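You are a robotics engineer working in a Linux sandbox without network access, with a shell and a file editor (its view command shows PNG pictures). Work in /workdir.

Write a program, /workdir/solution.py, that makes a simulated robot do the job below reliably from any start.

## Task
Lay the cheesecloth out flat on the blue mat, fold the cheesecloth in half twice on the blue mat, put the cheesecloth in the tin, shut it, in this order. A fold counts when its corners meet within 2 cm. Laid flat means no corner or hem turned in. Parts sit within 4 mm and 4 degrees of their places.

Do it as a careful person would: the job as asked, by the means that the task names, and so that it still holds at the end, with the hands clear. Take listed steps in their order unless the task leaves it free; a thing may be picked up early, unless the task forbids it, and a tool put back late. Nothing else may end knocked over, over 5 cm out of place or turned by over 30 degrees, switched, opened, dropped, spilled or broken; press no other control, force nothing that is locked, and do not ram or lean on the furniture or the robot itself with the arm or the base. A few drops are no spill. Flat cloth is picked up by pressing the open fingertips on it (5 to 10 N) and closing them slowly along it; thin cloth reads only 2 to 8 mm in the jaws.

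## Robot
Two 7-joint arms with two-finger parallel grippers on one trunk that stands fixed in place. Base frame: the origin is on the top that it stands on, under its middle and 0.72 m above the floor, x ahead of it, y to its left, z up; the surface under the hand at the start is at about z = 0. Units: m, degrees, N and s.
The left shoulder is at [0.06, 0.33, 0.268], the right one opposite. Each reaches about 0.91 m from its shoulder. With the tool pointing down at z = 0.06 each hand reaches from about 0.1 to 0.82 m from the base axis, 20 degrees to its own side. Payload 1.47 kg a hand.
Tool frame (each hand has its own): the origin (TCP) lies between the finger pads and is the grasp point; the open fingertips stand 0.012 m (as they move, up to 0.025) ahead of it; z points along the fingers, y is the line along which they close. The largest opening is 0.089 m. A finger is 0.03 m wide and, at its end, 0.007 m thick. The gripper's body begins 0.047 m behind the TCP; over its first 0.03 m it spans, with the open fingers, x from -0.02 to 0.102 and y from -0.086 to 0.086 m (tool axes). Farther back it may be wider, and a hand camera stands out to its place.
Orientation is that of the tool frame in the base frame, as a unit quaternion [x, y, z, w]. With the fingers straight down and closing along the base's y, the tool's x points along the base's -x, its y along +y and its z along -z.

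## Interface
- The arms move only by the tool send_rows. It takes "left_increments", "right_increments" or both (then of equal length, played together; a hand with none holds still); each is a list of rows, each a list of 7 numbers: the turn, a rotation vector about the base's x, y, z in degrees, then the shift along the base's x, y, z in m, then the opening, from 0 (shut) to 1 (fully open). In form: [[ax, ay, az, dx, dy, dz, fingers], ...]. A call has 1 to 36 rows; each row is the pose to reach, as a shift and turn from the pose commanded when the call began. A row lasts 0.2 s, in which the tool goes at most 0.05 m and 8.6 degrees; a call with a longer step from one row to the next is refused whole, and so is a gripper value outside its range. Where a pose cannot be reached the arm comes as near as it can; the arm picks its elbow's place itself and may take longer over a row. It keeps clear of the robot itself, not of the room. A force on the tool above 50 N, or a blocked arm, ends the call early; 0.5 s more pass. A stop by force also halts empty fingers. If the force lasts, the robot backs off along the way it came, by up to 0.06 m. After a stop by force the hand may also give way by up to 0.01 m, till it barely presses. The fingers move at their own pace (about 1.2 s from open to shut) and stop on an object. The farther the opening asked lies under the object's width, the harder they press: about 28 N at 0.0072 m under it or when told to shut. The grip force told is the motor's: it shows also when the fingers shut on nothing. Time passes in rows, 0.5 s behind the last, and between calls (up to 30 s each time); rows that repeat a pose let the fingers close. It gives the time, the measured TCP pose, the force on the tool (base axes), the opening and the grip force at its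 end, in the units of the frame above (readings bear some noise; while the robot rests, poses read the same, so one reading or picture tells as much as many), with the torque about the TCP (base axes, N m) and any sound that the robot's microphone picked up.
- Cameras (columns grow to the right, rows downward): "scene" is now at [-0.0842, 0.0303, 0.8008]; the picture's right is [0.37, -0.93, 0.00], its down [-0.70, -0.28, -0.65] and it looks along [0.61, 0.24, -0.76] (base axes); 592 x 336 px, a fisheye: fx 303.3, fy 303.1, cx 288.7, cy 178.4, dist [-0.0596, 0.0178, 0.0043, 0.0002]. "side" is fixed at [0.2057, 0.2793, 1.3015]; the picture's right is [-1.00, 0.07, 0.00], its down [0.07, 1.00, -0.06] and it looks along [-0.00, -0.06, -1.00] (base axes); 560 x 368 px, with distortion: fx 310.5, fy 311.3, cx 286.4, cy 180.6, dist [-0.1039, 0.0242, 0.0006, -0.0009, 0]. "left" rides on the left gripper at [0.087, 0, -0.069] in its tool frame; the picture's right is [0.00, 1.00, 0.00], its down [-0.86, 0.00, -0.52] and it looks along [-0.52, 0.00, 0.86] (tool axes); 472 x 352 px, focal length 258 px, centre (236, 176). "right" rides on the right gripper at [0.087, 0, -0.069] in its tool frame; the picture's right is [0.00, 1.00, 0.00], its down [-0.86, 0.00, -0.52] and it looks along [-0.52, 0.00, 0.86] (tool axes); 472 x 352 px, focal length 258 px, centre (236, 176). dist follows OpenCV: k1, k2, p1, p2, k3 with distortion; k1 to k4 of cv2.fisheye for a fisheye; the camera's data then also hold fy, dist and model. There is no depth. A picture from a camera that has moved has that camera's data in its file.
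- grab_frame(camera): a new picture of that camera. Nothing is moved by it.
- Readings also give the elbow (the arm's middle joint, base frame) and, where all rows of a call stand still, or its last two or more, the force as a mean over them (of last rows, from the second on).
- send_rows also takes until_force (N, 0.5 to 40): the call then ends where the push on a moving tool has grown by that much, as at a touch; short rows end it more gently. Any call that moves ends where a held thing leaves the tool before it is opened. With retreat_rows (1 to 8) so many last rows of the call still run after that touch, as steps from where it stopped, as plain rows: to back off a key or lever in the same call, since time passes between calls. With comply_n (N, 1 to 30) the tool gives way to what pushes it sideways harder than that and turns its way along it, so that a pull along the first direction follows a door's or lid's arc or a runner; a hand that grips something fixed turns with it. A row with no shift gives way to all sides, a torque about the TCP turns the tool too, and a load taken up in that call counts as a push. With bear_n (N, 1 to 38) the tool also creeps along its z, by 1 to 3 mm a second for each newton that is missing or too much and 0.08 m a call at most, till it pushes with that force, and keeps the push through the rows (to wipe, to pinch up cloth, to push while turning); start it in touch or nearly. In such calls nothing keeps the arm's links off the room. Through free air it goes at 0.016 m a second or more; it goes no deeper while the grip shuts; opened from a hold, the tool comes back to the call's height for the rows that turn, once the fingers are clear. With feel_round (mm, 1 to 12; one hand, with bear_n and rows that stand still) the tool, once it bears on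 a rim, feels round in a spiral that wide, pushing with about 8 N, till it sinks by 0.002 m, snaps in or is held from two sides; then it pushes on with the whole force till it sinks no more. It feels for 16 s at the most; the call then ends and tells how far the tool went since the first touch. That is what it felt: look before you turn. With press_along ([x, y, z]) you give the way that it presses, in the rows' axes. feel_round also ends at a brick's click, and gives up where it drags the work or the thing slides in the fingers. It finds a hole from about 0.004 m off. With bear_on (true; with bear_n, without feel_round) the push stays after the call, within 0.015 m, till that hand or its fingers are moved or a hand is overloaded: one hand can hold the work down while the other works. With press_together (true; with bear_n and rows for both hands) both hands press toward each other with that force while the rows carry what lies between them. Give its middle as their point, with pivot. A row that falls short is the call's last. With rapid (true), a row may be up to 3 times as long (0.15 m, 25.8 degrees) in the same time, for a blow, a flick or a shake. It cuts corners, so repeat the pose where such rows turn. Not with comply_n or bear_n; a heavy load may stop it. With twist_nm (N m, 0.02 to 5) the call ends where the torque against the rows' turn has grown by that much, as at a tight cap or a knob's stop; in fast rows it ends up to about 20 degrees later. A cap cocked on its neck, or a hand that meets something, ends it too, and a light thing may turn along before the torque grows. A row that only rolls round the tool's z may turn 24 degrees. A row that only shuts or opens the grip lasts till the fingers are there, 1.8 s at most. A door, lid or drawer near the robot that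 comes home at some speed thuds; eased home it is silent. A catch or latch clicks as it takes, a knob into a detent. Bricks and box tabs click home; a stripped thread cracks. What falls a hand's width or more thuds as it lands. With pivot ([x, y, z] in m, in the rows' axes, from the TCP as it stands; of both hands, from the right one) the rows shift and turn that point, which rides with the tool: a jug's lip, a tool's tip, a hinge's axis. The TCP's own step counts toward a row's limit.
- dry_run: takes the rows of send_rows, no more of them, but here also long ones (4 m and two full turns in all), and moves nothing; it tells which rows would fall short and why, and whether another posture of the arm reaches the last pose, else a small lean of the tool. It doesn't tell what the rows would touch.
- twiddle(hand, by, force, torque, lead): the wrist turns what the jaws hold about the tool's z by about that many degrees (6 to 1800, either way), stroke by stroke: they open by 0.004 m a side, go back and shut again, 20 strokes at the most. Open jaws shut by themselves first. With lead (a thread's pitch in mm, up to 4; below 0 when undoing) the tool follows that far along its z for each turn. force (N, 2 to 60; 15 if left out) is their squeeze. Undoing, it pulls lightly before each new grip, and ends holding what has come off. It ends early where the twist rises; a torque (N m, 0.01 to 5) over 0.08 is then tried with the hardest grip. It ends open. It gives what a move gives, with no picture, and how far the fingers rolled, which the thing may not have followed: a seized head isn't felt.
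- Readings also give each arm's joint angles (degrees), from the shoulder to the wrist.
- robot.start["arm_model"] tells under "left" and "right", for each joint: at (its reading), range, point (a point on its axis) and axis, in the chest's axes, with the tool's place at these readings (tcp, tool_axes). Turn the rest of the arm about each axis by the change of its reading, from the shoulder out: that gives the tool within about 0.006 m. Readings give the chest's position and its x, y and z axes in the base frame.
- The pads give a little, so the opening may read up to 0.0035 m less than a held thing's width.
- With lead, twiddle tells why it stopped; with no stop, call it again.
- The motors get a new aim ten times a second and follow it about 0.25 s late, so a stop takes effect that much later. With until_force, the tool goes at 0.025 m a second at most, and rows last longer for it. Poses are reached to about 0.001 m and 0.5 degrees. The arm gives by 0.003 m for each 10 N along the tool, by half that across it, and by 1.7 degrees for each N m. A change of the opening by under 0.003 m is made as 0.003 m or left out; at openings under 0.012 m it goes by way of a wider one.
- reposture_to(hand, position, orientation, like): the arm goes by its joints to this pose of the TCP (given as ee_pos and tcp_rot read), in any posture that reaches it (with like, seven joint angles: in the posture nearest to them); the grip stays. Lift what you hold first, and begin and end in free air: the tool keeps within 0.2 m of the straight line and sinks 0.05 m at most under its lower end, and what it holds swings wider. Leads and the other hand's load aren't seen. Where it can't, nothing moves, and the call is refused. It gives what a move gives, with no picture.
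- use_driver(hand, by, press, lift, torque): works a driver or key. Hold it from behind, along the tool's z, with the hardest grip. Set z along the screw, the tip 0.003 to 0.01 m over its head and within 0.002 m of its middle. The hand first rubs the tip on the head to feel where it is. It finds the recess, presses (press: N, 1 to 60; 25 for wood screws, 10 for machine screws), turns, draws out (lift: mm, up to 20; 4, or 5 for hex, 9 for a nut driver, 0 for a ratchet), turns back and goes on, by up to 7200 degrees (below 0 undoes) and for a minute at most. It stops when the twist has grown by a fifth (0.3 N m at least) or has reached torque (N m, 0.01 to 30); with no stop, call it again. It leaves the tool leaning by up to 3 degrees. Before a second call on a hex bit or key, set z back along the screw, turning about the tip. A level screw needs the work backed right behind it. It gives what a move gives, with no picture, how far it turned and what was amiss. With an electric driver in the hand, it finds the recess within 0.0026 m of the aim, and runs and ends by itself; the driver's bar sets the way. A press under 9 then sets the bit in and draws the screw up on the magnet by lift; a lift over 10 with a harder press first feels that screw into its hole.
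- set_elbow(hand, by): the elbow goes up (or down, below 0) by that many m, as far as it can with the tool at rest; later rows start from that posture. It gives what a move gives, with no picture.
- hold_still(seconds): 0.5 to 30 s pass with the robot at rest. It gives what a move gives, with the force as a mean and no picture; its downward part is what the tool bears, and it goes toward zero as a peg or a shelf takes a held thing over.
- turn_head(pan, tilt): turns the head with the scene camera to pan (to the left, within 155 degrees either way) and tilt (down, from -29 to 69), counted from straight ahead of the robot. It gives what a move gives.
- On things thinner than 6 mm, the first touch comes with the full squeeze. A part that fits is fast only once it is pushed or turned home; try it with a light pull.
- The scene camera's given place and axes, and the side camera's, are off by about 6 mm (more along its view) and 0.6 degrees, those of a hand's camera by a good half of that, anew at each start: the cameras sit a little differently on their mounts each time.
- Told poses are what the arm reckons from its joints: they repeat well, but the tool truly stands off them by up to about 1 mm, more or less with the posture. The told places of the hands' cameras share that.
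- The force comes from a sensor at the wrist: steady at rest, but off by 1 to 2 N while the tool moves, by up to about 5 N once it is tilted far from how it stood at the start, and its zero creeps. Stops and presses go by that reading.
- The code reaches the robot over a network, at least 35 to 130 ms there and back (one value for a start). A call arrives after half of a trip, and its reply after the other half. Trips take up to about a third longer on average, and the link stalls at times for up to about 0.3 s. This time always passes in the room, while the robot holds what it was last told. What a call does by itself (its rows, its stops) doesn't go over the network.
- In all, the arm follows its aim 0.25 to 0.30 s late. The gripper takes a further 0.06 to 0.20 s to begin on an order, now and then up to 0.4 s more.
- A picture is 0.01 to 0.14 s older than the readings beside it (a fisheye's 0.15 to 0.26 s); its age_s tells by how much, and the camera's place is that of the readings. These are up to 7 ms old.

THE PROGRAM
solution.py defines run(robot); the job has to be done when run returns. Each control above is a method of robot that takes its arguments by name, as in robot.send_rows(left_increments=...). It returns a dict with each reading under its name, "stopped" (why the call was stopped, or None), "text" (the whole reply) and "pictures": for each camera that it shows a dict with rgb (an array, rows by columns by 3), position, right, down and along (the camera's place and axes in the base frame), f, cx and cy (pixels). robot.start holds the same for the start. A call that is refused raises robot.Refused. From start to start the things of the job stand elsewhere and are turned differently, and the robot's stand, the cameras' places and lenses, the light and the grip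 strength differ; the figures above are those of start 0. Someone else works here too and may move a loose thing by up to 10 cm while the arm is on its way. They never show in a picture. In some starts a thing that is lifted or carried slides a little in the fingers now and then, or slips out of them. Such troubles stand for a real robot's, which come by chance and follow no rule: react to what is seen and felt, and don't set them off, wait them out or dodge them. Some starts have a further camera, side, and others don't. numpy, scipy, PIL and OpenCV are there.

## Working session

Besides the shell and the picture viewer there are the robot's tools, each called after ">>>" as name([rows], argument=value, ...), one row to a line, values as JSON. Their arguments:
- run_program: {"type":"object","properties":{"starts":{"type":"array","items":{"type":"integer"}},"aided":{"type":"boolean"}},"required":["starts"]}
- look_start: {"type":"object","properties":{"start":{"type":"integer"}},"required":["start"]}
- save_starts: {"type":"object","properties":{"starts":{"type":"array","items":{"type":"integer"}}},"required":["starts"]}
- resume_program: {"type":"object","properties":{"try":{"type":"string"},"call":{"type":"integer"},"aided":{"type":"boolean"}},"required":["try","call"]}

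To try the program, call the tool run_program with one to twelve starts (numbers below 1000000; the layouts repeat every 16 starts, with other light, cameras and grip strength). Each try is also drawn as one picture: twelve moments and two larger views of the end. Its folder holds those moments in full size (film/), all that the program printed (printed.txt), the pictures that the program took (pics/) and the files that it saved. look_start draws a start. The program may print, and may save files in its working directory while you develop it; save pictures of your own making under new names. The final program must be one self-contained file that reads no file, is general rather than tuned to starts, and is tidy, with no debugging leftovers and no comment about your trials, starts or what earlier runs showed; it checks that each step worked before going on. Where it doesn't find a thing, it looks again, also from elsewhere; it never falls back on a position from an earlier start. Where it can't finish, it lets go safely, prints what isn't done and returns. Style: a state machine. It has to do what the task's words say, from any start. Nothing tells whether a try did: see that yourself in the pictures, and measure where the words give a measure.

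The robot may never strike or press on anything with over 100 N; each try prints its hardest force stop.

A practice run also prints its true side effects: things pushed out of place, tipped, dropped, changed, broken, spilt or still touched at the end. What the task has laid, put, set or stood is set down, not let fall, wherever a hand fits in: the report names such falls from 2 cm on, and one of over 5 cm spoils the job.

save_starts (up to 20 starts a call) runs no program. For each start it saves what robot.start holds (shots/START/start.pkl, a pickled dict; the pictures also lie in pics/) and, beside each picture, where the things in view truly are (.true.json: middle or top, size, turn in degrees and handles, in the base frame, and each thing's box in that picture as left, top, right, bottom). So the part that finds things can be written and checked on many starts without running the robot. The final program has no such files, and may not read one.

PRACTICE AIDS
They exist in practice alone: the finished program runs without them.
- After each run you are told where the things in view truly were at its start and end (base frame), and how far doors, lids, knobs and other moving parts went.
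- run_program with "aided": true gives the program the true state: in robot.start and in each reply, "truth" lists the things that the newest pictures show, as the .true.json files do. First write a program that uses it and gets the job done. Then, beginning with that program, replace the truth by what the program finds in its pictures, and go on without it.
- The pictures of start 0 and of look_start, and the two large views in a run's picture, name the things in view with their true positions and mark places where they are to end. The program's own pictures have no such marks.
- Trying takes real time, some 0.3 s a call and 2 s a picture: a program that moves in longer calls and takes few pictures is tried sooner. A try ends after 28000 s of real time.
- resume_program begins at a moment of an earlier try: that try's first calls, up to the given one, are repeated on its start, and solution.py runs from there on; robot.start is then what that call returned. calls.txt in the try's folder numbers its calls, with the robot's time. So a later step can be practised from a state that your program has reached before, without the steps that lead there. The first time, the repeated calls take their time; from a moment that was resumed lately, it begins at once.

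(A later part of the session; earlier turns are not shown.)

```bash
cd /workdir; cat src/b_body.py
```

```text
# ---------------------------------------------------------------- the arms

class Body:
    """Moves the arms. It keeps them from stretching fully, winding up, or backing an elbow into the room."""
    ROW = 0.2

    def __init__(self, robot):
        self.robot, self.now = robot, dict(robot.start)
        chest = np.array(robot.start['chest position'])
        self.model = {h: ArmModel(h, robot.start['arm_model'][h], chest) for h in HANDS}
        self.grip = {h: min(1.0, self.gap(h) / JAW) for h in HANDS}
        self.elbow_limit = -0.05

    def gap(self, hand):
        return self.now[hand + '_finger_gap']

    def joints(self, hand):
        return self.now[hand + '_joint angles']

    def pose(self, hand):
        pos, rot = np.array(self.now[hand + '_ee_pos']), Rotation.from_quat(self.now[hand + '_tcp_rot'])
        z = rot.apply([0, 0, 1])
        lean = unit(heading(z)) * math.degrees(math.atan2(length(z[:2]), -z[2]))
        yaw = heading((Rotation.from_rotvec([-lean[1], lean[0], 0], degrees=True) * rot).apply([-1, 0, 0]))
        wound = azimuth(hand, pos) - 180 + self.joints(hand)[6] * (1 if hand == 'left' else -1)
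        return Pose(pos, wound + wrap(yaw - wound), lean)

    def call(self, control, **arguments):
        try:
            reply = getattr(self.robot, control)(**arguments)
        except self.robot.Refused as refusal:
            raise Setback(f'{control} was refused: {refusal}') from None
        self.now.update(reply)
        return reply

    def picture(self, camera):
        return self.call('grab_frame', camera=camera)['pictures'][camera]

    def sound(self, posture, spare=0.0):
        """Whether a posture keeps within the limits; spare (0 to 1) asks for room beyond them."""
        joints, elbow, error = posture
        return (error < 0.004 and 20 + 30 * spare < joints[3] < 178 - 8 * spare and abs(joints[6]) < 174 - 4 * spare
                and elbow[0] > max(self.elbow_limit + 0.04, -0.04) * spare + self.elbow_limit * (1 - spare))

    def easy(self, hand, pose, spare=1.0):
        return (pose.pos + pose.rot.apply(EYE))[0] > self.elbow_limit and self.sound(self.model[hand].upright(pose), spare)

    def eased(self, hand, place, yaw, way=None, lean=(0, 0), spare=1.0):
        """The fingertips at a place, the tool leaning no more than the arm needs: along way, or else radially."""
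        for more in range(0, 50, 5):
            pose = Pose.tips_at(place, yaw, lean + more * relief(hand, place, way))
            if self.easy(hand, pose, spare):
                return pose
        raise Setback(f'the {hand} hand does not reach {np.round(place, 2)}')

    def route(self, goals, speed, turn):
        """Rows for each hand through its poses; the hands pass their poses together."""
        goals = {h: g if isinstance(g, list) else [g] for h, g in goals.items()}
        last, rows = {h: self.pose(h) for h in goals}, {h: [] for h in goals}
        for i in range(max(map(len, goals.values()))):
            ahead = {h: g[min(i, len(g) - 1)] for h, g in goals.items()}
            seconds = max(max(length(ahead[h].pos - last[h].pos) / speed,
                              math.hypot(ahead[h].yaw - last[h].yaw, length(ahead[h].lean - last[h].lean)) / turn)
                          for h in goals)
            count = max(1, math.ceil(seconds / self.ROW - 0.01))
            for h in goals:
                rows[h] += [last[h].toward(ahead[h], k / count) for k in range(1, count + 1)]
            last = ahead
        return rows

    def passable(self, hand, rows):
        joints = self.joints(hand)
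        for pose in rows:
            posture = self.model[hand].solve(joints, pose, 4)
            joints = posture[0]
            if not self.sound(posture):
                return False
        return True

    def apart(self, rows):
        """Whether the hands keep clear of each other."""
        here = {hand: self.pose(hand) for hand in HANDS}
        count = len(next(iter(rows.values())))
        least = min(0.012, here['left'].room_to(here['right']) - 0.002)
        return all(left.room_to(right) > least for left, right in zip(*(rows.get(h, [here[h]] * count) for h in HANDS)))

    def relieved(self, hand, rows):
        """The same path of the fingertips, the tool leaning by as much more as the arm needs to pass."""
        rise = np.minimum(1, 3 * np.arange(1, len(rows) + 1) / len(rows))
        for more in range(0, 35, 5):
            for shares in (np.minimum(rise, np.r_[rise[-2::-1], 0]), rise):
                leaning = [Pose.tips_at(pose.tips, pose.yaw, pose.lean + more * share * relief(hand, pose.tips))
                           for pose, share in zip(rows, shares)]
                if self.passable(hand, leaning):
                    return leaning
        return rows

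    def play(self, rows, grips=None, **options):
        """Sends the rows, in as many calls as it takes. grips gives each hand's opening, one for all rows or one each."""
        count = len(next(iter(rows.values())))
        grips = {h: np.broadcast_to((grips or {}).get(h, self.grip[h]), count) for h in rows}
        done = 0
        while done < count:
            starts = {h: self.pose(h) for h in rows}
            end = min(count, done + 36)
            end = next((i for i in range(done + 1, end) if any(abs(rows[h][i].yaw - starts[h].yaw) > 150 for h in rows)), end)
            increments = {h + '_increments': [[*(pose.rot * starts[h].rot.inv()).as_rotvec(degrees=True).tolist(),
                                               *(pose.pos - starts[h].pos).tolist(), float(grip)]
                                              for pose, grip in zip(rows[h][done:end], grips[h][done:end])] for h in rows}
            self.grip.update({h: float(grips[h][end - 1]) for h in rows})
            reply = self.call('send_rows', **increments, **options)
            if reply['stopped']:
                break
            done = end
        return reply

    def move(self, goals, speed=0.22, turn=38, grips=None, wait=0, may_lean=False, **options):
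        """Moves the hands along straight lines. With a stop asked for in options, tells whether that stop came."""
        rows = self.route(goals, speed, turn)
        if may_lean:
            rows = self.route({h: self.relieved(h, poses) for h, poses in rows.items()}, min(0.24, 1.5 * speed), turn)
        for hand, poses in rows.items():
            if not self.passable(hand, poses):
                raise Setback(f'the {hand} arm cannot go straight to {poses[-1].pos.round(2)}')
            poses += poses[-1:] * wait
        if not self.apart(rows):
            raise Setback('the hands would come too near each other')
        stopped = self.play(rows, grips, **options)['stopped']
        if stopped and 'left the tool' in stopped and all(self.grip[hand] > 0 for hand in rows):
            return self.move(goals, speed, turn, grips, wait, may_lean, **options)     # open jaws have merely come off the cloth
        if stopped and not options:
            raise Setback(stopped)
        for hand, poses in rows.items():
            if not options and length(poses[-1].pos - self.pose(hand).pos) > 0.015:
                raise Setback(f'the {hand} hand fell short of {poses[-1].pos.round(2)}')
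        return bool(stopped)

    def direct(self, hand, poses):
        """Whether the hand had best go through the poses in straight lines, rather than take a new posture."""
        here, rows = self.pose(hand), self.route({hand: poses}, 0.22, 38)
        return (length(poses[0].pos - here.pos) < 0.35 and abs(poses[0].yaw - here.yaw) < 65 and abs(self.joints(hand)[2]) < 25
                and self.passable(hand, rows[hand]) and self.apart(rows))

    def reposture(self, hand, pose):
        """Goes to a pose by the joints. Where the robot finds no such way, it goes in straight lines, first up and ahead."""
        posture = self.model[hand].upright(pose)
        if not self.sound(posture):
            raise Setback(f'the {hand} hand does not reach {pose.pos.round(2)}')
        try:
            self.call('reposture_to', hand=hand, position=pose.pos.tolist(), orientation=pose.rot.as_quat().tolist(),
                      like=posture[0].tolist())
        except Setback:
            here = self.pose(hand)
            self.move({hand: [self.eased(hand, np.maximum(here.tips, [0.3, -1, 0.18]), here.yaw), pose]}, may_lean=True)

    def go(self, hand, pose):
        """Takes an empty hand to a pose, from free air to free air, and opens it."""
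        if self.direct(hand, [pose]):
            self.move({hand: pose}, grips={hand: 1.0})
            return
        self.reposture(hand, pose)
        if self.grip[hand] < 0.95:
            self.set_grips({hand: 1.0})

    def hover(self, poses, opening, height=0.05):
        """Brings empty hands to that height over their poses."""
        for hand, pose in poses.items():
            if not self.direct(hand, [pose.moved(height * UP), pose]):
                self.reposture(hand, self.eased(hand, pose.tips + (height + 0.04) * UP, pose.yaw))
        self.move({h: pose.moved(height * UP) for h, pose in poses.items()}, grips=dict.fromkeys(poses, opening))

    def withdraw(self, hands):
        """Lifts open hands clear, and away from their own arm's foot where they are close to it."""
        goals = {}
        for hand in hands:
            here = self.pose(hand)
            away = np.r_[unit(azimuth(hand, here.tips)), 0] * max(0, 0.16 - length(here.tips[:2] - SHOULDER[hand]))
            goals[hand] = [here.moved(0.035 * UP + 0.3 * away), self.eased(hand, here.tips + 0.09 * UP + away, here.yaw)]
        self.move(goals, may_lean=True)

    def park(self, hand):
        pose = Pose.tips_at([0.38, 0.56, 0.2], -150) if hand == 'left' else Pose.tips_at([0.40, -0.42, 0.2], -180)
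        if length(pose.pos - self.pose(hand).pos) > 0.02:
            self.go(hand, pose)

    def set_grips(self, grips):
        self.call('send_rows', **{h + '_increments': [[0] * 6 + [grip]] for h, grip in grips.items()})
        self.grip.update(grips)

    def view_pose(self, hand, point, height, yaws=None):
        """An easy pose from which the hand's camera, that high up, has the point in the part of its picture above the fingers."""
        here, options = self.pose(hand), []
        for yaw in yaws if yaws is not None else [here.yaw, *range(-360, 0, 45)]:
            yaw = wrist_yaw(hand, point, yaw)
            for lean in (15, 0, 30, -15):
                eye = np.r_[point[:2] - unit(yaw) * height * math.tan(math.radians(22 - lean)), height]
                pose = Pose.placing(EYE, eye, yaw, -unit(yaw) * lean)
                options.append((abs(yaw - here.yaw) + 3 * abs(lean - 12) + 200 * length(pose.pos - here.pos), pose))
        for _, pose in sorted(options, key=lambda option: option[0]):
            if self.easy(hand, pose):
                return pose
        raise Setback(f'the {hand} camera cannot be brought over {np.round(point, 2)}')
```

```bash
cd /workdir; cat src/c_see.py
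```

```text
# ---------------------------------------------------------------- seeing

CLOTH_BLUE, METAL_BLUE = 0.2, 0.36          # how much bluer than the wood they are


def project(camera, points):
    """Where points of the base frame fall in the picture of a hand's camera."""
    offset = np.asarray(points, float) - camera['position']
    depth = np.maximum(offset @ camera['along'], 1e-6)
    return np.stack([camera['cx'] - 0.5 + camera['f'] * (offset @ camera['right']) / depth,
                     camera['cy'] - 0.5 + camera['f'] * (offset @ camera['down']) / depth], -1)


def on_level(camera, pixels, level):
    """Where the rays through pixels meet a level."""
    rays = np.c_[(pixels + 0.5 - [camera['cx'], camera['cy']]) / camera['f'], np.ones(len(pixels))] \
        @ np.array([camera['right'], camera['down'], camera['along']])
    eye = np.asarray(camera['position'])
    return eye[:2] + rays[:, :2] * ((level - eye[2]) / rays[:, 2])[:, None]


def remounted(camera, error):
    """The camera's data, corrected by a shift and a turn in its own axes."""
    axes = np.array([camera['right'], camera['down'], camera['along']]).T
    right, down, along = (axes @ Rotation.from_rotvec(error[3:]).as_matrix()).T
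    return {**camera, 'position': camera['position'] + axes @ error[:3], 'right': right, 'down': down, 'along': along}


def blueness(rgb):
    """A measure of hue that shade does not change: least on wood, more on cloth and metal, most on the mat."""
    logs = np.log(cv2.GaussianBlur(rgb.astype(np.float32), (0, 0), 0.7) + 4)
    return logs[..., 2] - 0.5 * (logs[..., 0] + logs[..., 1])


def disc(radius):
    return cv2.getStructuringElement(cv2.MORPH_ELLIPSE, (2 * radius + 1, 2 * radius + 1))


def opened(mask, radius):
    return cv2.morphologyEx(mask.astype(np.uint8), cv2.MORPH_OPEN, disc(radius)) > 0


def grown(mask, radius):
    return cv2.dilate(mask.astype(np.uint8), disc(radius)) > 0


def largest(mask):
    labels, count = ndimage.label(mask)
    return labels == 1 + np.bincount(labels.ravel())[1:].argmax() if count else mask


def unhidden(camera):
    """The pixels that show neither the hand's own fingers nor the feet of the arms and the head."""
    value = camera['rgb'].max(2)
    free = np.zeros(value.shape, np.uint8)
    free[2:-2, 2:-2] = 1
    dark = value < 0.42 * np.percentile(value, 75)
    dark[:205] = False
    labels, _ = ndimage.label(opened(dark, 2))
    free[grown(np.isin(labels, np.setdiff1d(labels[-12:], [0])), 4)] = 0
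    ring = np.array([unit(a) for a in range(0, 360, 20)])
    posts = [(SHOULDER[h], radius, top) for h in HANDS for radius, top in ((0.066, 0.012), (0.05, 0.2))]
    for middle, radius, top in posts + [(np.array([-0.01, 0.0]), 0.075, 0.12)]:
        points = np.array([[*(middle + radius * d), z] for d in ring for z in (0, top)])
        points = points[(points - camera['position']) @ camera['along'] > 0.02]
        if len(points) > 2:
            cv2.fillConvexPoly(free, cv2.convexHull(project(camera, points).round().astype(np.int32)), 0)
    return free


class TopView:
    """A picture redrawn as from straight above on one level, in cells of 1 mm: rows run along x, columns along y.
    Its blueness is counted from that of the wood."""
    CELL = 0.001

    def __init__(self, camera, wood, level, low, high, edge_x=np.inf):
        self.origin = np.array(low, float)
        self.x, self.y = np.meshgrid(*(np.arange(a, b, self.CELL) for a, b in zip(low, high)), indexing='ij')
        self.pixels = project(camera, np.stack([self.x, self.y, np.full_like(self.x, level)], -1)).astype(np.float32)
        eye = camera['position']
        on_table = eye[0] + (self.x - eye[0]) * eye[2] / (eye[2] - level) < edge_x
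        self.seen = (self.warp(unhidden(camera).astype(np.float32)) > 0.99) & on_table
        blue = blueness(camera['rgb']) - wood
        glaring_cloth = (camera['rgb'][..., 0] > 244) & (blue < min(METAL_BLUE, -wood) - 0.03)
        self.blue = self.warp(np.where(glaring_cloth, np.minimum(blue, CLOTH_BLUE), blue))
        self.light = self.warp(np.log(cv2.GaussianBlur(camera['rgb'].astype(np.float32).mean(2), (0, 0), 0.8) + 4))

    def offsets(self, place, yaw):
        """How far each cell lies from a place, along a heading and to the left of it."""
        return [(self.x - place[0]) * way[0] + (self.y - place[1]) * way[1] for way in (unit(yaw), unit(yaw + 90))]

    def warp(self, image):
        return cv2.remap(image, self.pixels[..., 0], self.pixels[..., 1], cv2.INTER_LINEAR)

    def place(self, cells):
        return self.origin + np.asarray(cells, float)[..., ::-1] * self.CELL

    def cell(self, places):
        return ((np.asarray(places) - self.origin) / self.CELL)[..., ::-1]

    def sample(self, image, places):
        cells = self.cell(places)
        return ndimage.map_coordinates(image.astype(np.float32), [cells[..., 1], cells[..., 0]], order=1)

    def outline(self, mask):
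        """The edge of a mask as points 1 mm apart, anticlockwise."""
        contours = cv2.findContours(mask.astype(np.uint8), cv2.RETR_EXTERNAL, cv2.CHAIN_APPROX_NONE)[0]
        points = ndimage.gaussian_filter1d(self.place(max(contours, key=len)[:, 0]), 1.2, axis=0, mode='wrap')
        if cross(points, np.roll(points, -1, 0)).sum() < 0:
            points = points[::-1]
        points = np.vstack([points, points[:1]])
        along = np.r_[0, np.cumsum(np.linalg.norm(np.diff(points, axis=0), axis=1))]
        steps = np.arange(0, along[-1], self.CELL)
        return np.stack([np.interp(steps, along, points[:, k]) for k in (0, 1)], 1)


@dataclass
class Box:
    """A rectangle seen from above; its length runs along its yaw."""
    middle: np.ndarray
    yaw: float
    length: float
    width: float
    top: float = 0.0

    def corner_toward(self, way):
        axes = unit(self.yaw) * self.length / 2, unit(self.yaw + 90) * self.width / 2
        return self.middle + sum(axis * np.sign(axis @ way) for axis in axes)


def blobs(view, mask):
    """The smallest box round each part of a mask."""
    for contour in cv2.findContours(mask.astype(np.uint8), cv2.RETR_EXTERNAL, cv2.CHAIN_APPROX_SIMPLE)[0]:
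        a, b, c, _ = view.place(cv2.boxPoints(cv2.minAreaRect(contour)))
        short, long = sorted((b - a, c - b), key=length)
        yield Box((a + c) / 2, heading(long), length(long), length(short))


def fit_line(points):
    middle = points.mean(0)
    way = np.linalg.svd(points - middle, full_matrices=False)[2][0]
    return middle, way if way @ (points[-1] - points[0]) > 0 else -way


def meet(a, b):
    return a[0] + a[1] * cross(b[0] - a[0], b[1]) / cross(a[1], b[1])


@dataclass
class Corner:
    """A corner of the cloth's outline. Its hems run from the tip; the second lies anticlockwise of the first."""
    tip: np.ndarray
    hems: tuple
    runs: tuple = (0.0, 0.0)        # how far each hem stays straight
    score: float = 0.0              # near 1 for a true corner that lies flat, less for the end of a fold

    @property
    def angle(self):
        return math.degrees(math.atan2(cross(*self.hems), self.hems[0] @ self.hems[1]))

    @property
    def out(self):
        return -direction(self.hems[0] + self.hems[1])


def straight_run(points):
    """How many of the points lie on a line from the first on."""
    count = 10
    while count < len(points):
        middle, way = fit_line(points[:count + 2])
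        if np.abs(cross(points[:count + 2] - middle, way)).max() > 0.0012 + 0.00002 * count:
            break
        count += 2 + count // 20
    return count


class Cloth:
    """The cloth in one view: its outline and the corners of that."""

    def __init__(self, view, mask):
        self.view, self.mask, self.edge = view, mask, view.outline(mask)
        self.area = mask.sum() * view.CELL ** 2
        self.middle = np.array([view.x[mask].mean(), view.y[mask].mean()])
        self.in_sight = view.sample(ndimage.distance_transform_edt(view.seen) * view.CELL, self.edge) > 0.005
        self.corners = sorted(self.find_corners(), key=lambda corner: -corner.score)

    @classmethod
    def find(cls, view, bluest=0.45):
        """The largest patch of the cloth's hue; bluest is where it ends against a bluer ground."""
        core = largest(opened((view.blue > 0.13) & (view.blue < 0.255) & view.seen, 4))
        if core.sum() < 2500:
            return None
        labels, _ = ndimage.label(opened((view.blue > 0.10) & (view.blue < bluest) & view.seen, 2) & grown(core, 12))
        return cls(view, ndimage.binary_fill_holes(labels == np.bincount(labels[core]).argmax()))

    def box(self):
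        return max(blobs(self.view, self.mask), key=lambda box: box.length)

    def crease(self):
        """The length of the longest dark line well inside the outline: the edge of a layer that lies awry."""
        light = self.view.light
        dip = cv2.medianBlur(((light - 3) * 80).clip(0, 255).astype(np.uint8), 21) / 80 + 3 - light
        inner = ndimage.distance_transform_edt(self.mask & self.view.seen) * self.view.CELL > 0.024
        return max((line.length for line in blobs(self.view, grown((dip > 0.07) & inner, 1))), default=0.0)

    def bluntness(self):
        """How far the outline stays from the corners of its box, at the most."""
        box = self.box()
        return max(np.linalg.norm(self.edge - box.corner_toward(unit(box.yaw + turn)), axis=1).min() for turn in range(45, 360, 90))

    def rim(self, place, out):
        """Where the outline ends, going out along the line through a place."""
        ahead = self.edge[np.abs(cross(self.edge - place, out)) < 0.015]
        if not len(ahead):
            raise Setback('the cloth is not where it was')
        return place + out * ((ahead - place) @ out).max()

    def by_corner(self, place, end, side, inset):
        """On the end of the cloth that is at a place, the point that far in from one side."""
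        return self.rim(self.rim(place - 0.03 * end, side) - inset * side, end)

    def tip_toward(self, way):
        return self.edge[np.argmax(self.edge @ way)]

    def find_corners(self):
        edge, count = self.edge, len(self.edge)
        before, after = edge - np.roll(edge, 9, 0), np.roll(edge, -9, 0) - edge
        bend = np.degrees(np.arctan2(cross(before, after), (before * after).sum(1)))
        for i in np.flatnonzero((bend > 38) & (bend == ndimage.maximum_filter1d(bend, 19, mode='wrap')) & self.in_sight):
            sides = [edge[(i + sign * np.arange(4, min(420, count // 2))) % count] for sign in (1, -1)]
            runs = [straight_run(side) for side in sides]
            lines = [fit_line(side[:min(run, 36)]) for side, run in zip(sides, runs)]
            corner = Corner(edge[i], (lines[0][1], lines[1][1]), tuple((run + 4) * 0.001 for run in runs))
            if 25 < corner.angle < 140:
                corner.tip = meet(*lines)
                blunt = np.linalg.norm(edge - corner.tip, axis=1).min()
                corner.score = min(1, min(corner.runs) / 0.035) \
                    * math.exp(-((corner.angle - 90) / 18) ** 2 - (max(0, blunt - 0.0025) / 0.002) ** 2)
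                yield corner

    def corner_toward(self, way, reach=0.025):
        """The best corner at the cloth's far end in a direction; where there is none, one made up at that end."""
        end = self.tip_toward(way)
        there = [c for c in self.corners if (end - c.tip) @ way < reach and c.score > 0.08]
        return there[0] if there else Corner(end, (unit(heading(way) + 135), unit(heading(way) - 135)))


def mat_rim(camera):
    """The pixels, to a fraction, at which the mat borders on the table, and the blueness of that wood."""
    blue, free = blueness(camera['rgb']), unhidden(camera) > 0
    core = largest(opened((blue > 0.28) & free, 2))
    around = grown(core, 10) & ~grown(core, 6) & free
    if core.sum() < 4000 or not around.any():
        return np.zeros((0, 2)), 0.0
    wood = float(np.median(blue[around & (blue < np.percentile(blue[around], 15) + 0.09)]))
    mat = ndimage.binary_fill_holes((blue > (wood + np.median(blue[core])) / 2) & grown(core, 3))
    bare = (np.abs(blue - wood) < 0.1) & free
    rim = mat & grown(~mat, 1) & ~grown(opened(~(bare | grown(mat, 4)), 1) | ~free, 6)
    contrast = cv2.GaussianBlur(camera['rgb'][..., 2].astype(np.float32) - camera['rgb'][..., 0], (0, 0), 1.0)
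    sides = [cv2.blur(contrast * m, (17, 17))[rim] / cv2.blur(m.astype(np.float32), (17, 17))[rim].clip(1e-3)
             for m in (~grown(~mat, 3), bare & ~grown(mat, 3))]
    slope = np.stack(np.gradient(contrast)[::-1], -1)[rim]
    steps = ((sides[0] + sides[1]) / 2 - contrast[rim]) / (slope ** 2).sum(1).clip(1.0)
    return np.argwhere(rim)[:, ::-1] + slope * steps[:, None], wood


def fit_mat(sightings, low, high):
    """From the mat's rim as one camera saw it from several sides: the mat's extent and the error of that camera's mount."""
    def misses(x):
        found = [x[4:] / MOUNT_PLAY]
        for camera, pixels in sightings:
            true = remounted(camera, x[4:])
            gaps = []
            for side in range(4):
                facing = (true['position'][side % 2] - x[side]) * (1 if side > 1 else -1) > 0
                gaps.append(on_level(true, pixels[::3], 0.0 if facing else MAT_TOP)[:, side % 2] - x[side])
            found.append(np.take_along_axis(np.array(gaps), np.abs(gaps).argmin(0)[None], 0)[0] / 0.002)
        return np.concatenate(found)

    x = optimize.least_squares(misses, np.r_[low, high, np.zeros(6)], loss='cauchy', f_scale=2, x_scale=0.003).x
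    return x[:2], x[2:4], x[4:]


def fit_metal(view, guess):
    """Fits a square to the outline of a metal thing against the wood or the mat; None unless most of its sides show."""
    square = guess
    for reach in (0.02, 0.007):
        offsets, points, sides = np.arange(reach, -reach, -0.0005), [], []
        for side in range(4):
            out, along = unit(square.yaw + 90 * side), unit(square.yaw + 90 * side + 90)
            for share in np.linspace(-0.42, 0.42, 25):
                line = square.middle + along * square.length * share + out * (square.length / 2 + offsets[:, None])
                blue, seen = view.sample(view.blue, line), view.sample(view.seen, line) > 0.99
                metal, ground = (blue > 0.15) & (blue < 0.75), (blue < 0.08) | (blue > 0.9)
                steps = np.flatnonzero(ground[:-12] & ~metal[6:-6] & metal[7:-5] & metal[12:]) + 6
                steps = [i for i in steps if seen[i - 6:i + 6].all()]
                if steps:
                    points.append(line[min(steps, key=lambda i: abs(offsets[i]))])
                    sides.append(side)
        if (np.bincount(sides, minlength=4) >= 6).sum() < 3:
            return None
        points, sides = np.array(points), np.array(sides)

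        def misses(x):
            angles = np.radians(x[2] + 90 * sides)
            return ((points - x[:2]) * np.c_[np.cos(angles), np.sin(angles)]).sum(1) - x[3] / 2

        fit = optimize.least_squares(misses, [*square.middle, square.yaw, square.length], loss='cauchy', f_scale=0.001,
                                     x_scale=[1, 1, 500, 1])
        square = Box(fit.x[:2], fit.x[2], fit.x[3], fit.x[3])
    return square if (np.abs(fit.fun) < 0.002).sum() > 40 else None


class Scene:
    """Finds the things of the job with the hands' cameras."""

    def __init__(self, body):
        self.body = body
        self.mount = {hand: np.zeros(6) for hand in HANDS}
        self.wood = {}
        self.mat_low = self.mat_high = self.edge_x = None

    def camera(self, hand):
        return remounted(self.body.picture(hand), self.mount[hand])

    def look(self, hand, point, height, yaws=None):
        self.body.go(hand, self.body.view_pose(hand, np.asarray(point, float), height, yaws))
        return self.camera(hand)

    def find_mat(self):
        for point in ((0.32, 0.15), (0.35, 0.28), (0.35, -0.05), (0.22, 0.12)):
            camera = self.look('right', point, 0.45, [-180, -135])
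            rim, wood = mat_rim(camera)
            if len(rim) > 100:
                low, high = np.percentile(on_level(camera, rim, MAT_TOP), [1, 99], axis=0)
                if (high - low).min() > CLOTH_SIDE:
                    self.mat_low, self.mat_high = low, high
                    return camera, rim, wood
        raise Setback('the mat is not in sight')

    def calibrate(self, hand, first=None):
        """Looks at the mat from several sides, which tells how the camera truly sits on its hand."""
        self.mount[hand] = np.zeros(6)
        if first is None:
            camera = self.look(hand, (self.mat_low + self.mat_high) / 2 + [0.06, 0], 0.42, [-180])
            first = camera, *mat_rim(camera)
        sightings, self.wood[hand] = [first[:2]], first[2]
        corner = np.array([self.mat_high[0], self.mat_low[1]])
        for offset, yaw in (((-0.04, 0.03), -100), ((-0.02, 0.11), -180), ((-0.04, 0.03), -260)):
            camera = self.look(hand, corner + offset, 0.21, [yaw])
            sightings.append((camera, mat_rim(camera)[0]))
        if min(len(rim) for _, rim in sightings) < 60:
            raise Setback('the rim of the mat is not in sight')
        low, high, error = fit_mat(sightings, self.mat_low, self.mat_high)
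        if np.abs(error / MOUNT_PLAY).max() > 5:
            raise Setback('the pictures of the mat do not agree')
        self.mount[hand], self.mat_low, self.mat_high = error, low, high

    def find_table_edge(self, camera):
        view = TopView(camera, self.wood['right'], 0.0, [self.mat_high[0] + 0.008, self.mat_low[1]], self.mat_high + [0.1, 0])
        wooden = ((np.abs(view.blue) < 0.1) & view.seen).sum(1) > 0.5 * view.seen.sum(1)
        first = np.argmax(wooden)
        self.edge_x = view.x[first + np.argmin(np.r_[wooden[first:-1], False]), 0]

    def view(self, hand, camera, level, low, high):
        return TopView(camera, self.wood[hand], level, low, high, self.edge_x - 0.002)

    def cloth(self, hand, camera, level=MAT_TOP + 0.001):
        """The cloth, if it shows on the mat or to the right of it."""
        return Cloth.find(self.view(hand, camera, level, (0.0, self.mat_low[1] - 0.42), (self.edge_x, self.mat_high[1] + 0.03)))

    def cloth_in_tin(self, camera, tin):
        view = self.view('left', camera, 0.012, tin.middle - 0.16, tin.middle + 0.16)
        view.seen &= np.abs(view.offsets(tin.middle, tin.yaw)).max(0) < TIN_SIDE / 2 - 0.014
        return Cloth.find(view, 0.26)

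    def cloth_beyond(self, camera, place, out):
        """Whether cloth lies on the mat from a place outward."""
        view = self.view('left', camera, MAT_TOP + 0.001, place - 0.07, place + 0.07)
        along, across = view.offsets(place, heading(out))
        cloth = opened((view.blue > 0.1) & (view.blue < 0.3) & view.seen, 3)
        return (cloth & (along > -0.015) & (along < 0.04) & (np.abs(across) < 0.03)).sum() > 300

    def shelf_view(self, camera, level):
        """The table to the left of the mat."""
        return self.view('left', camera, level, (-0.25, self.mat_high[1] - 0.2), (self.edge_x, self.mat_high[1] + 0.55))

    def search(self, name, points, spot):
        """Looks over the points in turn till spot finds a thing, then measures it from straight above."""
        for point in points:
            for _ in range(3):
                try:
                    camera = self.look('left', point, 0.38, [-90, -135, -180, -45, -225])
                except Setback:
                    break
                rough, exact = spot(camera)
                if rough is None:
                    break
                if exact is not None and length(exact.middle - point) < 0.04:
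                    return exact
                point = (exact or rough).middle
        raise Setback(f'the {name} is not in sight')

    def spot_tin(self, camera):
        view = self.shelf_view(camera, TIN_RIM)
        metal = ndimage.binary_fill_holes((view.blue > 0.15) & view.seen)
        bars = [bar.middle for bar in self.bars(view)]
        boxes = [box for box in blobs(view, opened(metal & ~grown(view.blue > 0.55, 3), 6))
                 if 0.1 < box.width and box.length < 0.26 and all(length(bar - box.middle) > 0.1 for bar in bars)]
        if not boxes:
            return None, None
        rough = max(boxes, key=lambda box: box.width)
        return rough, self.measure_tin(view, rough)

    @staticmethod
    def measure_tin(view, rough):
        tin = fit_metal(view, Box(rough.middle, wrap(rough.yaw, 90), TIN_SIDE, TIN_SIDE))
        return tin if tin and abs(tin.length - TIN_SIDE) < 0.007 else None

    def follow_tin(self, camera, last):
        """The tin in a picture that shows it in part, sought from its last place outward."""
        view, steps = self.shelf_view(camera, TIN_RIM), np.arange(-4, 5) * 0.025
        for shift in sorted((np.array([x, y]) for x in steps for y in steps), key=length):
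            tin = self.measure_tin(view, replace(last, middle=last.middle + shift))
            if tin:
                return tin
        return None

    @staticmethod
    def bars(view):
        """Blue patches as small as the lid's handle."""
        return [box for box in blobs(view, opened((view.blue > 0.6) & view.seen, 2))
                if 0.06 < box.length < 0.11 and 0.008 < box.width < 0.04]

    def spot_lid(self, camera):
        """The lid, with its yaw along its handle; its height follows from how large it looks."""
        bars = self.bars(self.shelf_view(camera, LID_TOP + 0.012))
        if not bars:
            return None, None
        for level in (LID_TOP, LID_SHUT):
            bar = (self.bars(self.shelf_view(camera, level + 0.012)) or bars)[0]
            lid = fit_metal(self.shelf_view(camera, level), Box(bar.middle, bar.yaw, LID_SIDE, LID_SIDE))
            if lid:
                eye, scale = camera['position'], (LID_SIDE + 0.001) / lid.length
                top = eye[2] + (level - eye[2]) * scale
                if abs(top - level) < 0.02:
                    return bar, Box(eye[:2] + (lid.middle - eye[:2]) * scale, lid.yaw, LID_SIDE, LID_SIDE, top)
        return bars[0], None

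    def beside_mat(self, *offsets):
        return [np.array([self.mat_high[0], self.mat_high[1]]) + offset for offset in offsets]

    def find_tin(self, last=None):
        points = self.beside_mat((-0.12, 0.15), (-0.15, 0.3), (-0.3, 0.22))
        return self.search('tin', ([last.middle] if last else []) + points, self.spot_tin)

    def find_lid(self, last=None):
        points = self.beside_mat((-0.42, 0.22), (-0.3, 0.32), (-0.12, 0.15), (-0.1, 0.32), (-0.15, -0.05))
        return self.search('lid', ([last.middle] if last else []) + points, self.spot_lid)
```

```bash
cd /workdir; sed -n 1,340p src/d_job.py
```

```text
# ---------------------------------------------------------------- handling cloth

PINCH = 0.45            # the opening from which flat cloth is pinched up
PINCH_AT = 0.032        # the middle of a pinch at a corner, along the hem that the jaws close along ...
PINCH_IN = 0.012        # ... and in from that hem
DIAGONAL_SPAN = 0.338   # the least distance of hands that hold opposite corners taut
HEM_SPAN = 0.207        # that of hands at the two ends of a hem
STRIP_TAKE = 0.04       # how much of the strip's end the jaws take in ...
STRIP_SKEW = 20         # ... and by how many degrees the left ones close askew
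PACKET_TAKE = 0.048     # how much of the packet's corner they take in
PRESS = 10              # the force that takes the curl out of an edge
SIDES = {'left': 1, 'right': -1}


@dataclass
class Spot:
    """Where to pinch: the place, the way in which the jaws close, the yaw that suits best,
    the heading in which the cloth leaves the hand, and whether that is surely at a corner."""
    place: np.ndarray
    way: np.ndarray
    suits: float
    leaves: float
    cornered: bool = False

    @classmethod
    def at_corner(cls, corner, hem, along=PINCH_AT):
        """A pinch that closes along the corner's first (0) or second (1) hem."""
        way = corner.hems[hem]
        return cls(corner.tip + way * along + corner.hems[1 - hem] * PINCH_IN, way,
                   heading(way) + (90 if hem else -90), heading(-corner.out), corner.score > 0.5)


class Fingers:
    """Takes hold of cloth, carries it and lets it go."""

    def __init__(self, body, scene):
        self.body, self.scene = body, scene
        self.twist = {}         # for a hand that holds cloth: its yaw less the heading in which the cloth leaves it ...
        self.cornered = {}      # ... and whether it surely holds a corner

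    def holds(self, hand):
        return self.body.grip[hand] == 0 and self.body.gap(hand) > 0.0012

    def check_hold(self, hands):
        for hand in hands:
            if not self.holds(hand):
                raise Setback(f'the {hand} hand holds no cloth')

    @staticmethod
    def jaw_yaw(hand, place, way, suits):
        yaws = [wrist_yaw(hand, place, heading(way) + turn) for turn in (90, -90)]
        return min((y for y in yaws if abs(y - azimuth(hand, place) + 180) < 165), key=lambda y: abs(wrap(y - suits)))

    @staticmethod
    def on_edge(pose):
        """Where the tool leans across its jaws, it is the lower edges of the fingertips that are to stand on their place."""
        across = pose.lean @ unit(pose.yaw)
        return pose.moved(0.014 * np.sign(round(across)) * np.r_[unit(pose.yaw), math.sin(math.radians(across))])

    def pinch_pose(self, hand, spot):
        yaw = self.jaw_yaw(hand, spot.place, spot.way, spot.suits)
        return self.on_edge(self.body.eased(hand, [*spot.place, MAT_TOP + 0.004], yaw, unit(yaw), spare=0.4))

    def rub(self, ways, start, end, force, tilt=lambda opening: 0):
        """Bears on the cloth with the fingertips and changes their opening slowly. For each hand, ways points to the finger
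        that stays in place, if one does; tilt gives, for an opening, how many degrees the tool is to lean that way."""
        openings = np.linspace(start, end, max(4, round(abs(end - start) * 18)) + 1)
        openings = [start, start, *(o for o in openings if not 0 < o < 0.14), end]
        rows = {}
        for hand, way in ways.items():
            here = self.body.pose(hand)
            rows[hand] = [Pose.tips_at(here.tips + np.r_[way * (start - o) * JAW / 2, 0], here.yaw, here.lean + way * (tilt(o) - tilt(start)))
                          for o in openings]
        self.body.play(rows, dict.fromkeys(ways, np.array(openings)), bear_n=force)

    def pinch(self, spots):
        """Pinches up one layer at each hand's spot; tells whether all hands hold."""
        body = self.body
        poses = {hand: self.pinch_pose(hand, spot) for hand, spot in spots.items()}
        for hand, spot in spots.items():
            self.twist[hand], self.cornered[hand] = poses[hand].yaw - spot.leaves, spot.cornered
        body.hover(poses, PINCH)
        body.move(poses, speed=0.12)
        self.rub(dict.fromkeys(poses, np.zeros(2)), PINCH, 0.0, 7)
        body.move({hand: pose.moved(0.025 * UP) for hand, pose in poses.items()})
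        return all(map(self.holds, poses))

    def scoop(self, spots, layers, take, leans=None):
        """Takes all layers by their edge: one fingertip pins them, the other slides along the mat and pushes the edge up to it.
        The spots lie on that edge; the left hand's camera checks them once more. Gives the hands' poses."""
        body, scene, wide = self.body, self.scene, (take + 0.006) / JAW

        def tilt(opening):
            """What keeps one fingertip on the mat while the other stands on the layers."""
            return math.degrees(math.atan2(0.0011 * layers, max(opening * JAW, 0.008) + 0.005))

        def astride(hand, edge):
            spot = spots[hand]
            yaw, lean = self.jaw_yaw(hand, edge, spot.way, spot.suits), tilt(wide) * spot.way + (leans or {}).get(hand, 0)
            return self.on_edge(Pose.tips_at([*(edge + spot.way * (take - wide * JAW / 2)), MAT_TOP + 0.007], yaw, lean))

        body.hover({hand: astride(hand, spot.place) for hand, spot in spots.items()}, wide)
        cloth, first = scene.cloth('left', scene.camera('left')), spots['left']
        shift = cloth and cloth.rim(first.place, -first.way) - first.place
        if cloth is None or length(shift) > 0.012:
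            raise Setback('the cloth is not where it was')
        poses = {hand: astride(hand, spot.place + shift) for hand, spot in spots.items()}
        body.move({hand: [pose.moved(0.03 * UP), pose] for hand, pose in poses.items()}, speed=0.1)
        self.rub({hand: spot.way for hand, spot in spots.items()}, wide, 0.0, 14, tilt)
        if body.gap('left') > 0.0075:       # the edge has rolled up; room to spring back sets it free
            self.rub({'left': first.way}, 0.0, 0.22, 14, tilt)
            self.rub({'left': first.way}, 0.22, 0.0, 14, tilt)
        return {hand: body.pose(hand) for hand in spots}

    def check_layers(self, scooped, way):
        """Lifts a scooped edge a little. Where a layer stays behind on the mat, it lays the others back on that."""
        def lifted(inward, up):
            return {hand: pose.moved(np.r_[inward * way, up]) for hand, pose in scooped.items()}

        self.body.move({hand: [lifted(0.005, 0.02)[hand], lifted(0.04, 0.055)[hand]] for hand in scooped}, speed=0.1)
        if all(map(self.holds, scooped)) and not self.scene.cloth_beyond(self.scene.camera('left'), scooped['left'].tips[:2], -way):
            return
        self.body.move({hand: [lifted(0.0, 0.02)[hand], lifted(0.0, 0.006)[hand]] for hand in scooped}, speed=0.06)
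        self.unscoop(scooped, -way)
        raise Setback('a layer was missed')

    def unscoop(self, hands, outward, opening=0.45):
        """Lets a scooped edge go: the inner finger stays, and the outer one makes room for the edge to spring back."""
        shares, rows = np.array([0.25, 0.5, 0.75, 1, 1, 1]), {}
        for hand in hands:
            here = self.body.pose(hand)
            shift = np.r_[outward, abs(math.sin(math.radians(here.lean @ outward)))] * opening * JAW / 2
            rows[hand] = [here.moved(shift * share) for share in shares]
        self.body.play(rows, dict.fromkeys(hands, shares * opening))

    def press(self, hand, pose):
        """Sets the fingertips on a curled edge and keeps pressing on it."""
        body = self.body
        body.move({hand: [body.pose(hand).moved(0.03 * UP), pose.moved(0.03 * UP), pose]}, speed=0.1)
        body.play({hand: [pose] * 6}, bear_n=PRESS, bear_on=True)

    def smooth(self, hand, pose, way):
        """Flattens a curled corner: one fingertip pins the cloth at the pose, the other strokes out along a way and bears on the tips."""
        body = self.body
        body.move({hand: body.pose(hand).moved(0.04 * UP)})
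        body.move({hand: pose.moved(0.04 * UP)}, grips={hand: 0.0}, wait=2)
        body.move({hand: pose}, speed=0.05)
        self.rub({hand: -way}, 0.0, 0.6, PRESS, lambda opening: np.interp(opening, [0.5, 0.6], [0, 6]))
        body.withdraw([hand])

    def yaw_for(self, hand, leaves, *places):
        """The yaw at which the cloth leaves a hand with that heading, as far as the wrist allows at all the places."""
        bearings = [azimuth(hand, place) for place in places]
        low, high = max(bearings) - 335, min(bearings) - 25
        return float(np.clip((low + high) / 2 + wrap(leaves + self.twist[hand] - (low + high) / 2), low, high))

    def abreast(self, x, y, z, span, yaws, way=None):
        """Poses for both hands, side by side."""
        return {h: self.body.eased(h, [x, y + sign * span / 2, z], yaws[h], way) for h, sign in SIDES.items()}

    def carry(self, *stages, **options):
        self.body.move({hand: [stage[hand] for stage in stages] for hand in stages[0]}, may_lean=True, **options)
        self.check_hold(stages[0])

    def stretch(self, most):
        """Draws the hands apart till the cloth between them is taut; gives their distance."""
        body = self.body
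        here = {hand: body.pose(hand) for hand in HANDS}
        way = direction(here['left'].tips - here['right'].tips)
        body.move({h: here[h].moved(sign * way * most / 2) for h, sign in SIDES.items()}, speed=0.025, may_lean=True, until_force=2.5)
        self.check_hold(HANDS)
        return length(body.pose('left').tips - body.pose('right').tips)

    def let_go(self, hands, opening=0.55, toward=(0, 0)):
        """Opens the jaws clear of the table. With toward, only the finger on that side moves."""
        body, rows = self.body, {}
        shares = np.array([0.25, 0.5, 0.75, 1, 1])
        for hand in hands:
            here = body.pose(hand)
            shift = np.r_[toward, abs(here.rot.apply([0, 1, 0])[2]) * (1 + length(toward))] * opening * JAW / 2
            rows[hand] = [here.moved(shift * share) for share in shares]
        body.play(rows, dict.fromkeys(hands, shares * opening))
        body.withdraw(hands)


# ---------------------------------------------------------------- the job

HEAP, LAID, FOLDED_ONCE, FOLDED_TWICE, STOWED, SHUT = range(6)
STEPS = ('lay the cloth out flat', 'fold it once', 'fold it again', 'put it in the tin', 'shut the tin')


class Job:
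    """The state machine: each state does one step and returns the next state."""
    MOST_SETBACKS = 14

    def __init__(self, robot):
        self.body = Body(robot)
        self.scene = Scene(self.body)
        self.fingers = Fingers(self.body, self.scene)
        self.stage = HEAP                   # how far the job has come, unless the next look shows otherwise
        self.surveyed = False
        self.cloth_at = self.cloth = self.tin = self.lid = self.lid_place = None
        self.lid_hold = None                # while the lid is held: the fingertips' height over it and the tool's lean
        self.holder = None                  # the hand from which the cloth hangs while it is drawn out
        self.handovers = self.misses = 0

    def run(self):
        state, setbacks = self.survey, 0
        while state:
            try:
                state = state()
            except Setback as setback:
                print(f'{state.__name__}: {setback}')
                setbacks += 1
                state = self.recover if setbacks < self.MOST_SETBACKS else self.give_up

    # ---- looking

    def survey(self):
        """Finds the mat and the table's edge, and calibrates both cameras on the mat."""
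        body, scene = self.body, self.scene
        body.park('left')
        first = scene.find_mat()
        body.elbow_limit = scene.mat_high[0] - 0.58
        scene.calibrate('right', first)
        scene.find_table_edge(remounted(first[0], scene.mount['right']))
        body.park('right')
        scene.calibrate('left')
        self.cloth_at = np.array([scene.edge_x - 0.2, scene.mat_low[1] - 0.17])
        self.surveyed = True
        return self.assess

    def see_cloth(self, hand, point, height, yaws=None):
        cloth = self.scene.cloth(hand, self.scene.look(hand, point, height, yaws))
        if cloth is None:
            raise Setback('the cloth is not in sight')
        return cloth

    def find_cloth(self):
        """The whole cloth as seen from above, looking first where it was left."""
        scene = self.scene
        hand = 'right' if self.stage < FOLDED_ONCE else 'left'
        self.body.park(OTHER[hand])
        height = {HEAP: 0.36, LAID: 0.42, FOLDED_ONCE: 0.34, FOLDED_TWICE: 0.28}[self.stage]
        points = [self.cloth_at, (scene.mat_low + scene.mat_high) / 2, (scene.edge_x - 0.2, -0.15)]
        yaws = [-180, -135, -225] if self.stage == HEAP else [-180]
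        for point in points:
            cloth = scene.cloth(hand, scene.look(hand, point, height, yaws))
            height += 0.03
            if cloth and not cloth.in_sight.all():
                cloth = scene.cloth(hand, scene.look(hand, cloth.middle, height, yaws))
            if cloth:
                return cloth
        return None

    def on_mat(self, cloth):
        return ((cloth.edge > self.scene.mat_low - 0.02) & (cloth.edge < self.scene.mat_high + 0.025)).all()

    def square_tips(self):
        """The cloth's near left, near right, far right and far left corners."""
        yaw = wrap(self.cloth.box().yaw, 90)
        return np.array([self.cloth.tip_toward(unit(yaw + turn)) for turn in (135, -135, -45, 45)])

    def assess(self):
        """Checks the last step by the cloth's shape; a cloth that is not as it should be is laid out anew."""
        cloth = self.cloth = self.find_cloth()
        if cloth is None:
            return self.fetch_back
        self.cloth_at, box = cloth.middle, cloth.box()
        if self.on_mat(cloth) and cloth.area > 0.92 * box.length * box.width and cloth.crease() < 0.05:
            if box.width > CLOTH_SIDE - 0.02 and abs(wrap(box.yaw, 90)) < 20 and cloth.bluntness() < 0.018:
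                self.stage = LAID
                return self.fold_once
            if self.stage == FOLDED_ONCE and abs(box.length - CLOTH_SIDE) < 0.018 and -0.006 < box.width - CLOTH_SIDE / 2 < 0.017:
                return self.fold_twice
            if self.stage == FOLDED_TWICE and box.length < CLOTH_SIDE / 2 + 0.02 and box.width > CLOTH_SIDE / 2 - 0.012 \
                    and cloth.crease() < 0.012:
                return self.stow
        if self.stage != HEAP:
            self.stage = HEAP
            raise Setback('the cloth does not lie as it should')
        return self.take_heap

    # ---- laying out

    @staticmethod
    def corner_spot(hand, corner):
        """The right hand takes a corner at its tip. The left one takes it some way along a hem,
        so that the cloth will fold a little off its diagonal."""
        if hand == 'right':
            return Spot.at_corner(corner, 1)
        return replace(Spot.at_corner(corner, 1, float(np.clip(corner.runs[1] - 0.03, PINCH_AT, 0.06))), suits=-160)

    def take_heap(self):
        """Takes hold of the heap, by a corner if one shows. After a miss it tries the next best spot."""
        cloth = self.cloth
        corners = sorted(cloth.corners, key=lambda c: -c.score * min(sum(c.runs), 0.2) * length(c.tip - cloth.middle))
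        spots = [{hand: self.corner_spot(hand, corner) for hand in HANDS} for corner in corners if corner.score > 0.05]
        spots += [dict.fromkeys(HANDS, Spot((cloth.middle + 3 * cloth.tip_toward(unit(way))) / 4, unit(way), -180, way + 180))
                  for way in (0, -90, 90, 180)]
        options = [[(hand, spot[hand]) for hand in ('right', 'left') if self.within_reach(hand, spot[hand])] for spot in spots]
        options = [hands[0] for hands in options if hands]
        if not options:
            raise Setback('the cloth lies out of reach')
        hand, spot = options[self.misses % len(options)]
        self.misses += 1
        self.body.park(OTHER[hand])
        if not self.fingers.pinch({hand: spot}):
            raise Setback('the heap was missed')
        self.holder, self.handovers, self.misses = hand, 0, 0
        return self.draw_out

    def within_reach(self, hand, spot):
        place = spot.place
        if not (0.15 < place[0] < self.scene.edge_x - 0.012 and place[1] < self.scene.mat_high[1] - 0.02
                and 0.22 < length(place - SHOULDER[hand]) < 0.74 and length(place - SHOULDER[OTHER[hand]]) > 0.2):
            return False
        try:
            return self.body.easy(hand, self.fingers.pinch_pose(hand, spot).moved(0.05 * UP), 0.2)
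        except Setback:
            return False

    def draw_out(self):
        """Lets the cloth hang from one hand and draws it out on the table; its farthest corner trails behind."""
        body, fingers, hand = self.body, self.fingers, self.holder
        x, side = float(np.clip(self.scene.edge_x - 0.15, 0.32, 0.38)), SIDES[hand]
        end = self.scene.mat_low[1] + (0.32 if hand == 'left' else -0.28)
        start = end - 0.48 * side
        here, yaw = body.pose(hand), fingers.yaw_for(hand, -90 * side, (x, start), (x, end))
        top = body.eased(hand, [x, start, 0.36], yaw)
        between = here.tips * 0.6 + top.tips * 0.4
        rising = body.eased(hand, [*between[:2], min(between[2] + 0.08, 0.35)], (here.yaw + yaw) / 2)
        fingers.carry({hand: rising}, {hand: top}, wait=2)
        fingers.carry(*({hand: body.eased(hand, [x, y, z], yaw)} for y, z in ((start + 0.33 * side, 0.05), (end, 0.025))), speed=0.18)
        return self.take_trailing_corner

    def take_second(self, hand, point, yaws, choose):
        """Looks, and pinches the spot that choose picks; tries again where the fingers come up empty."""
```

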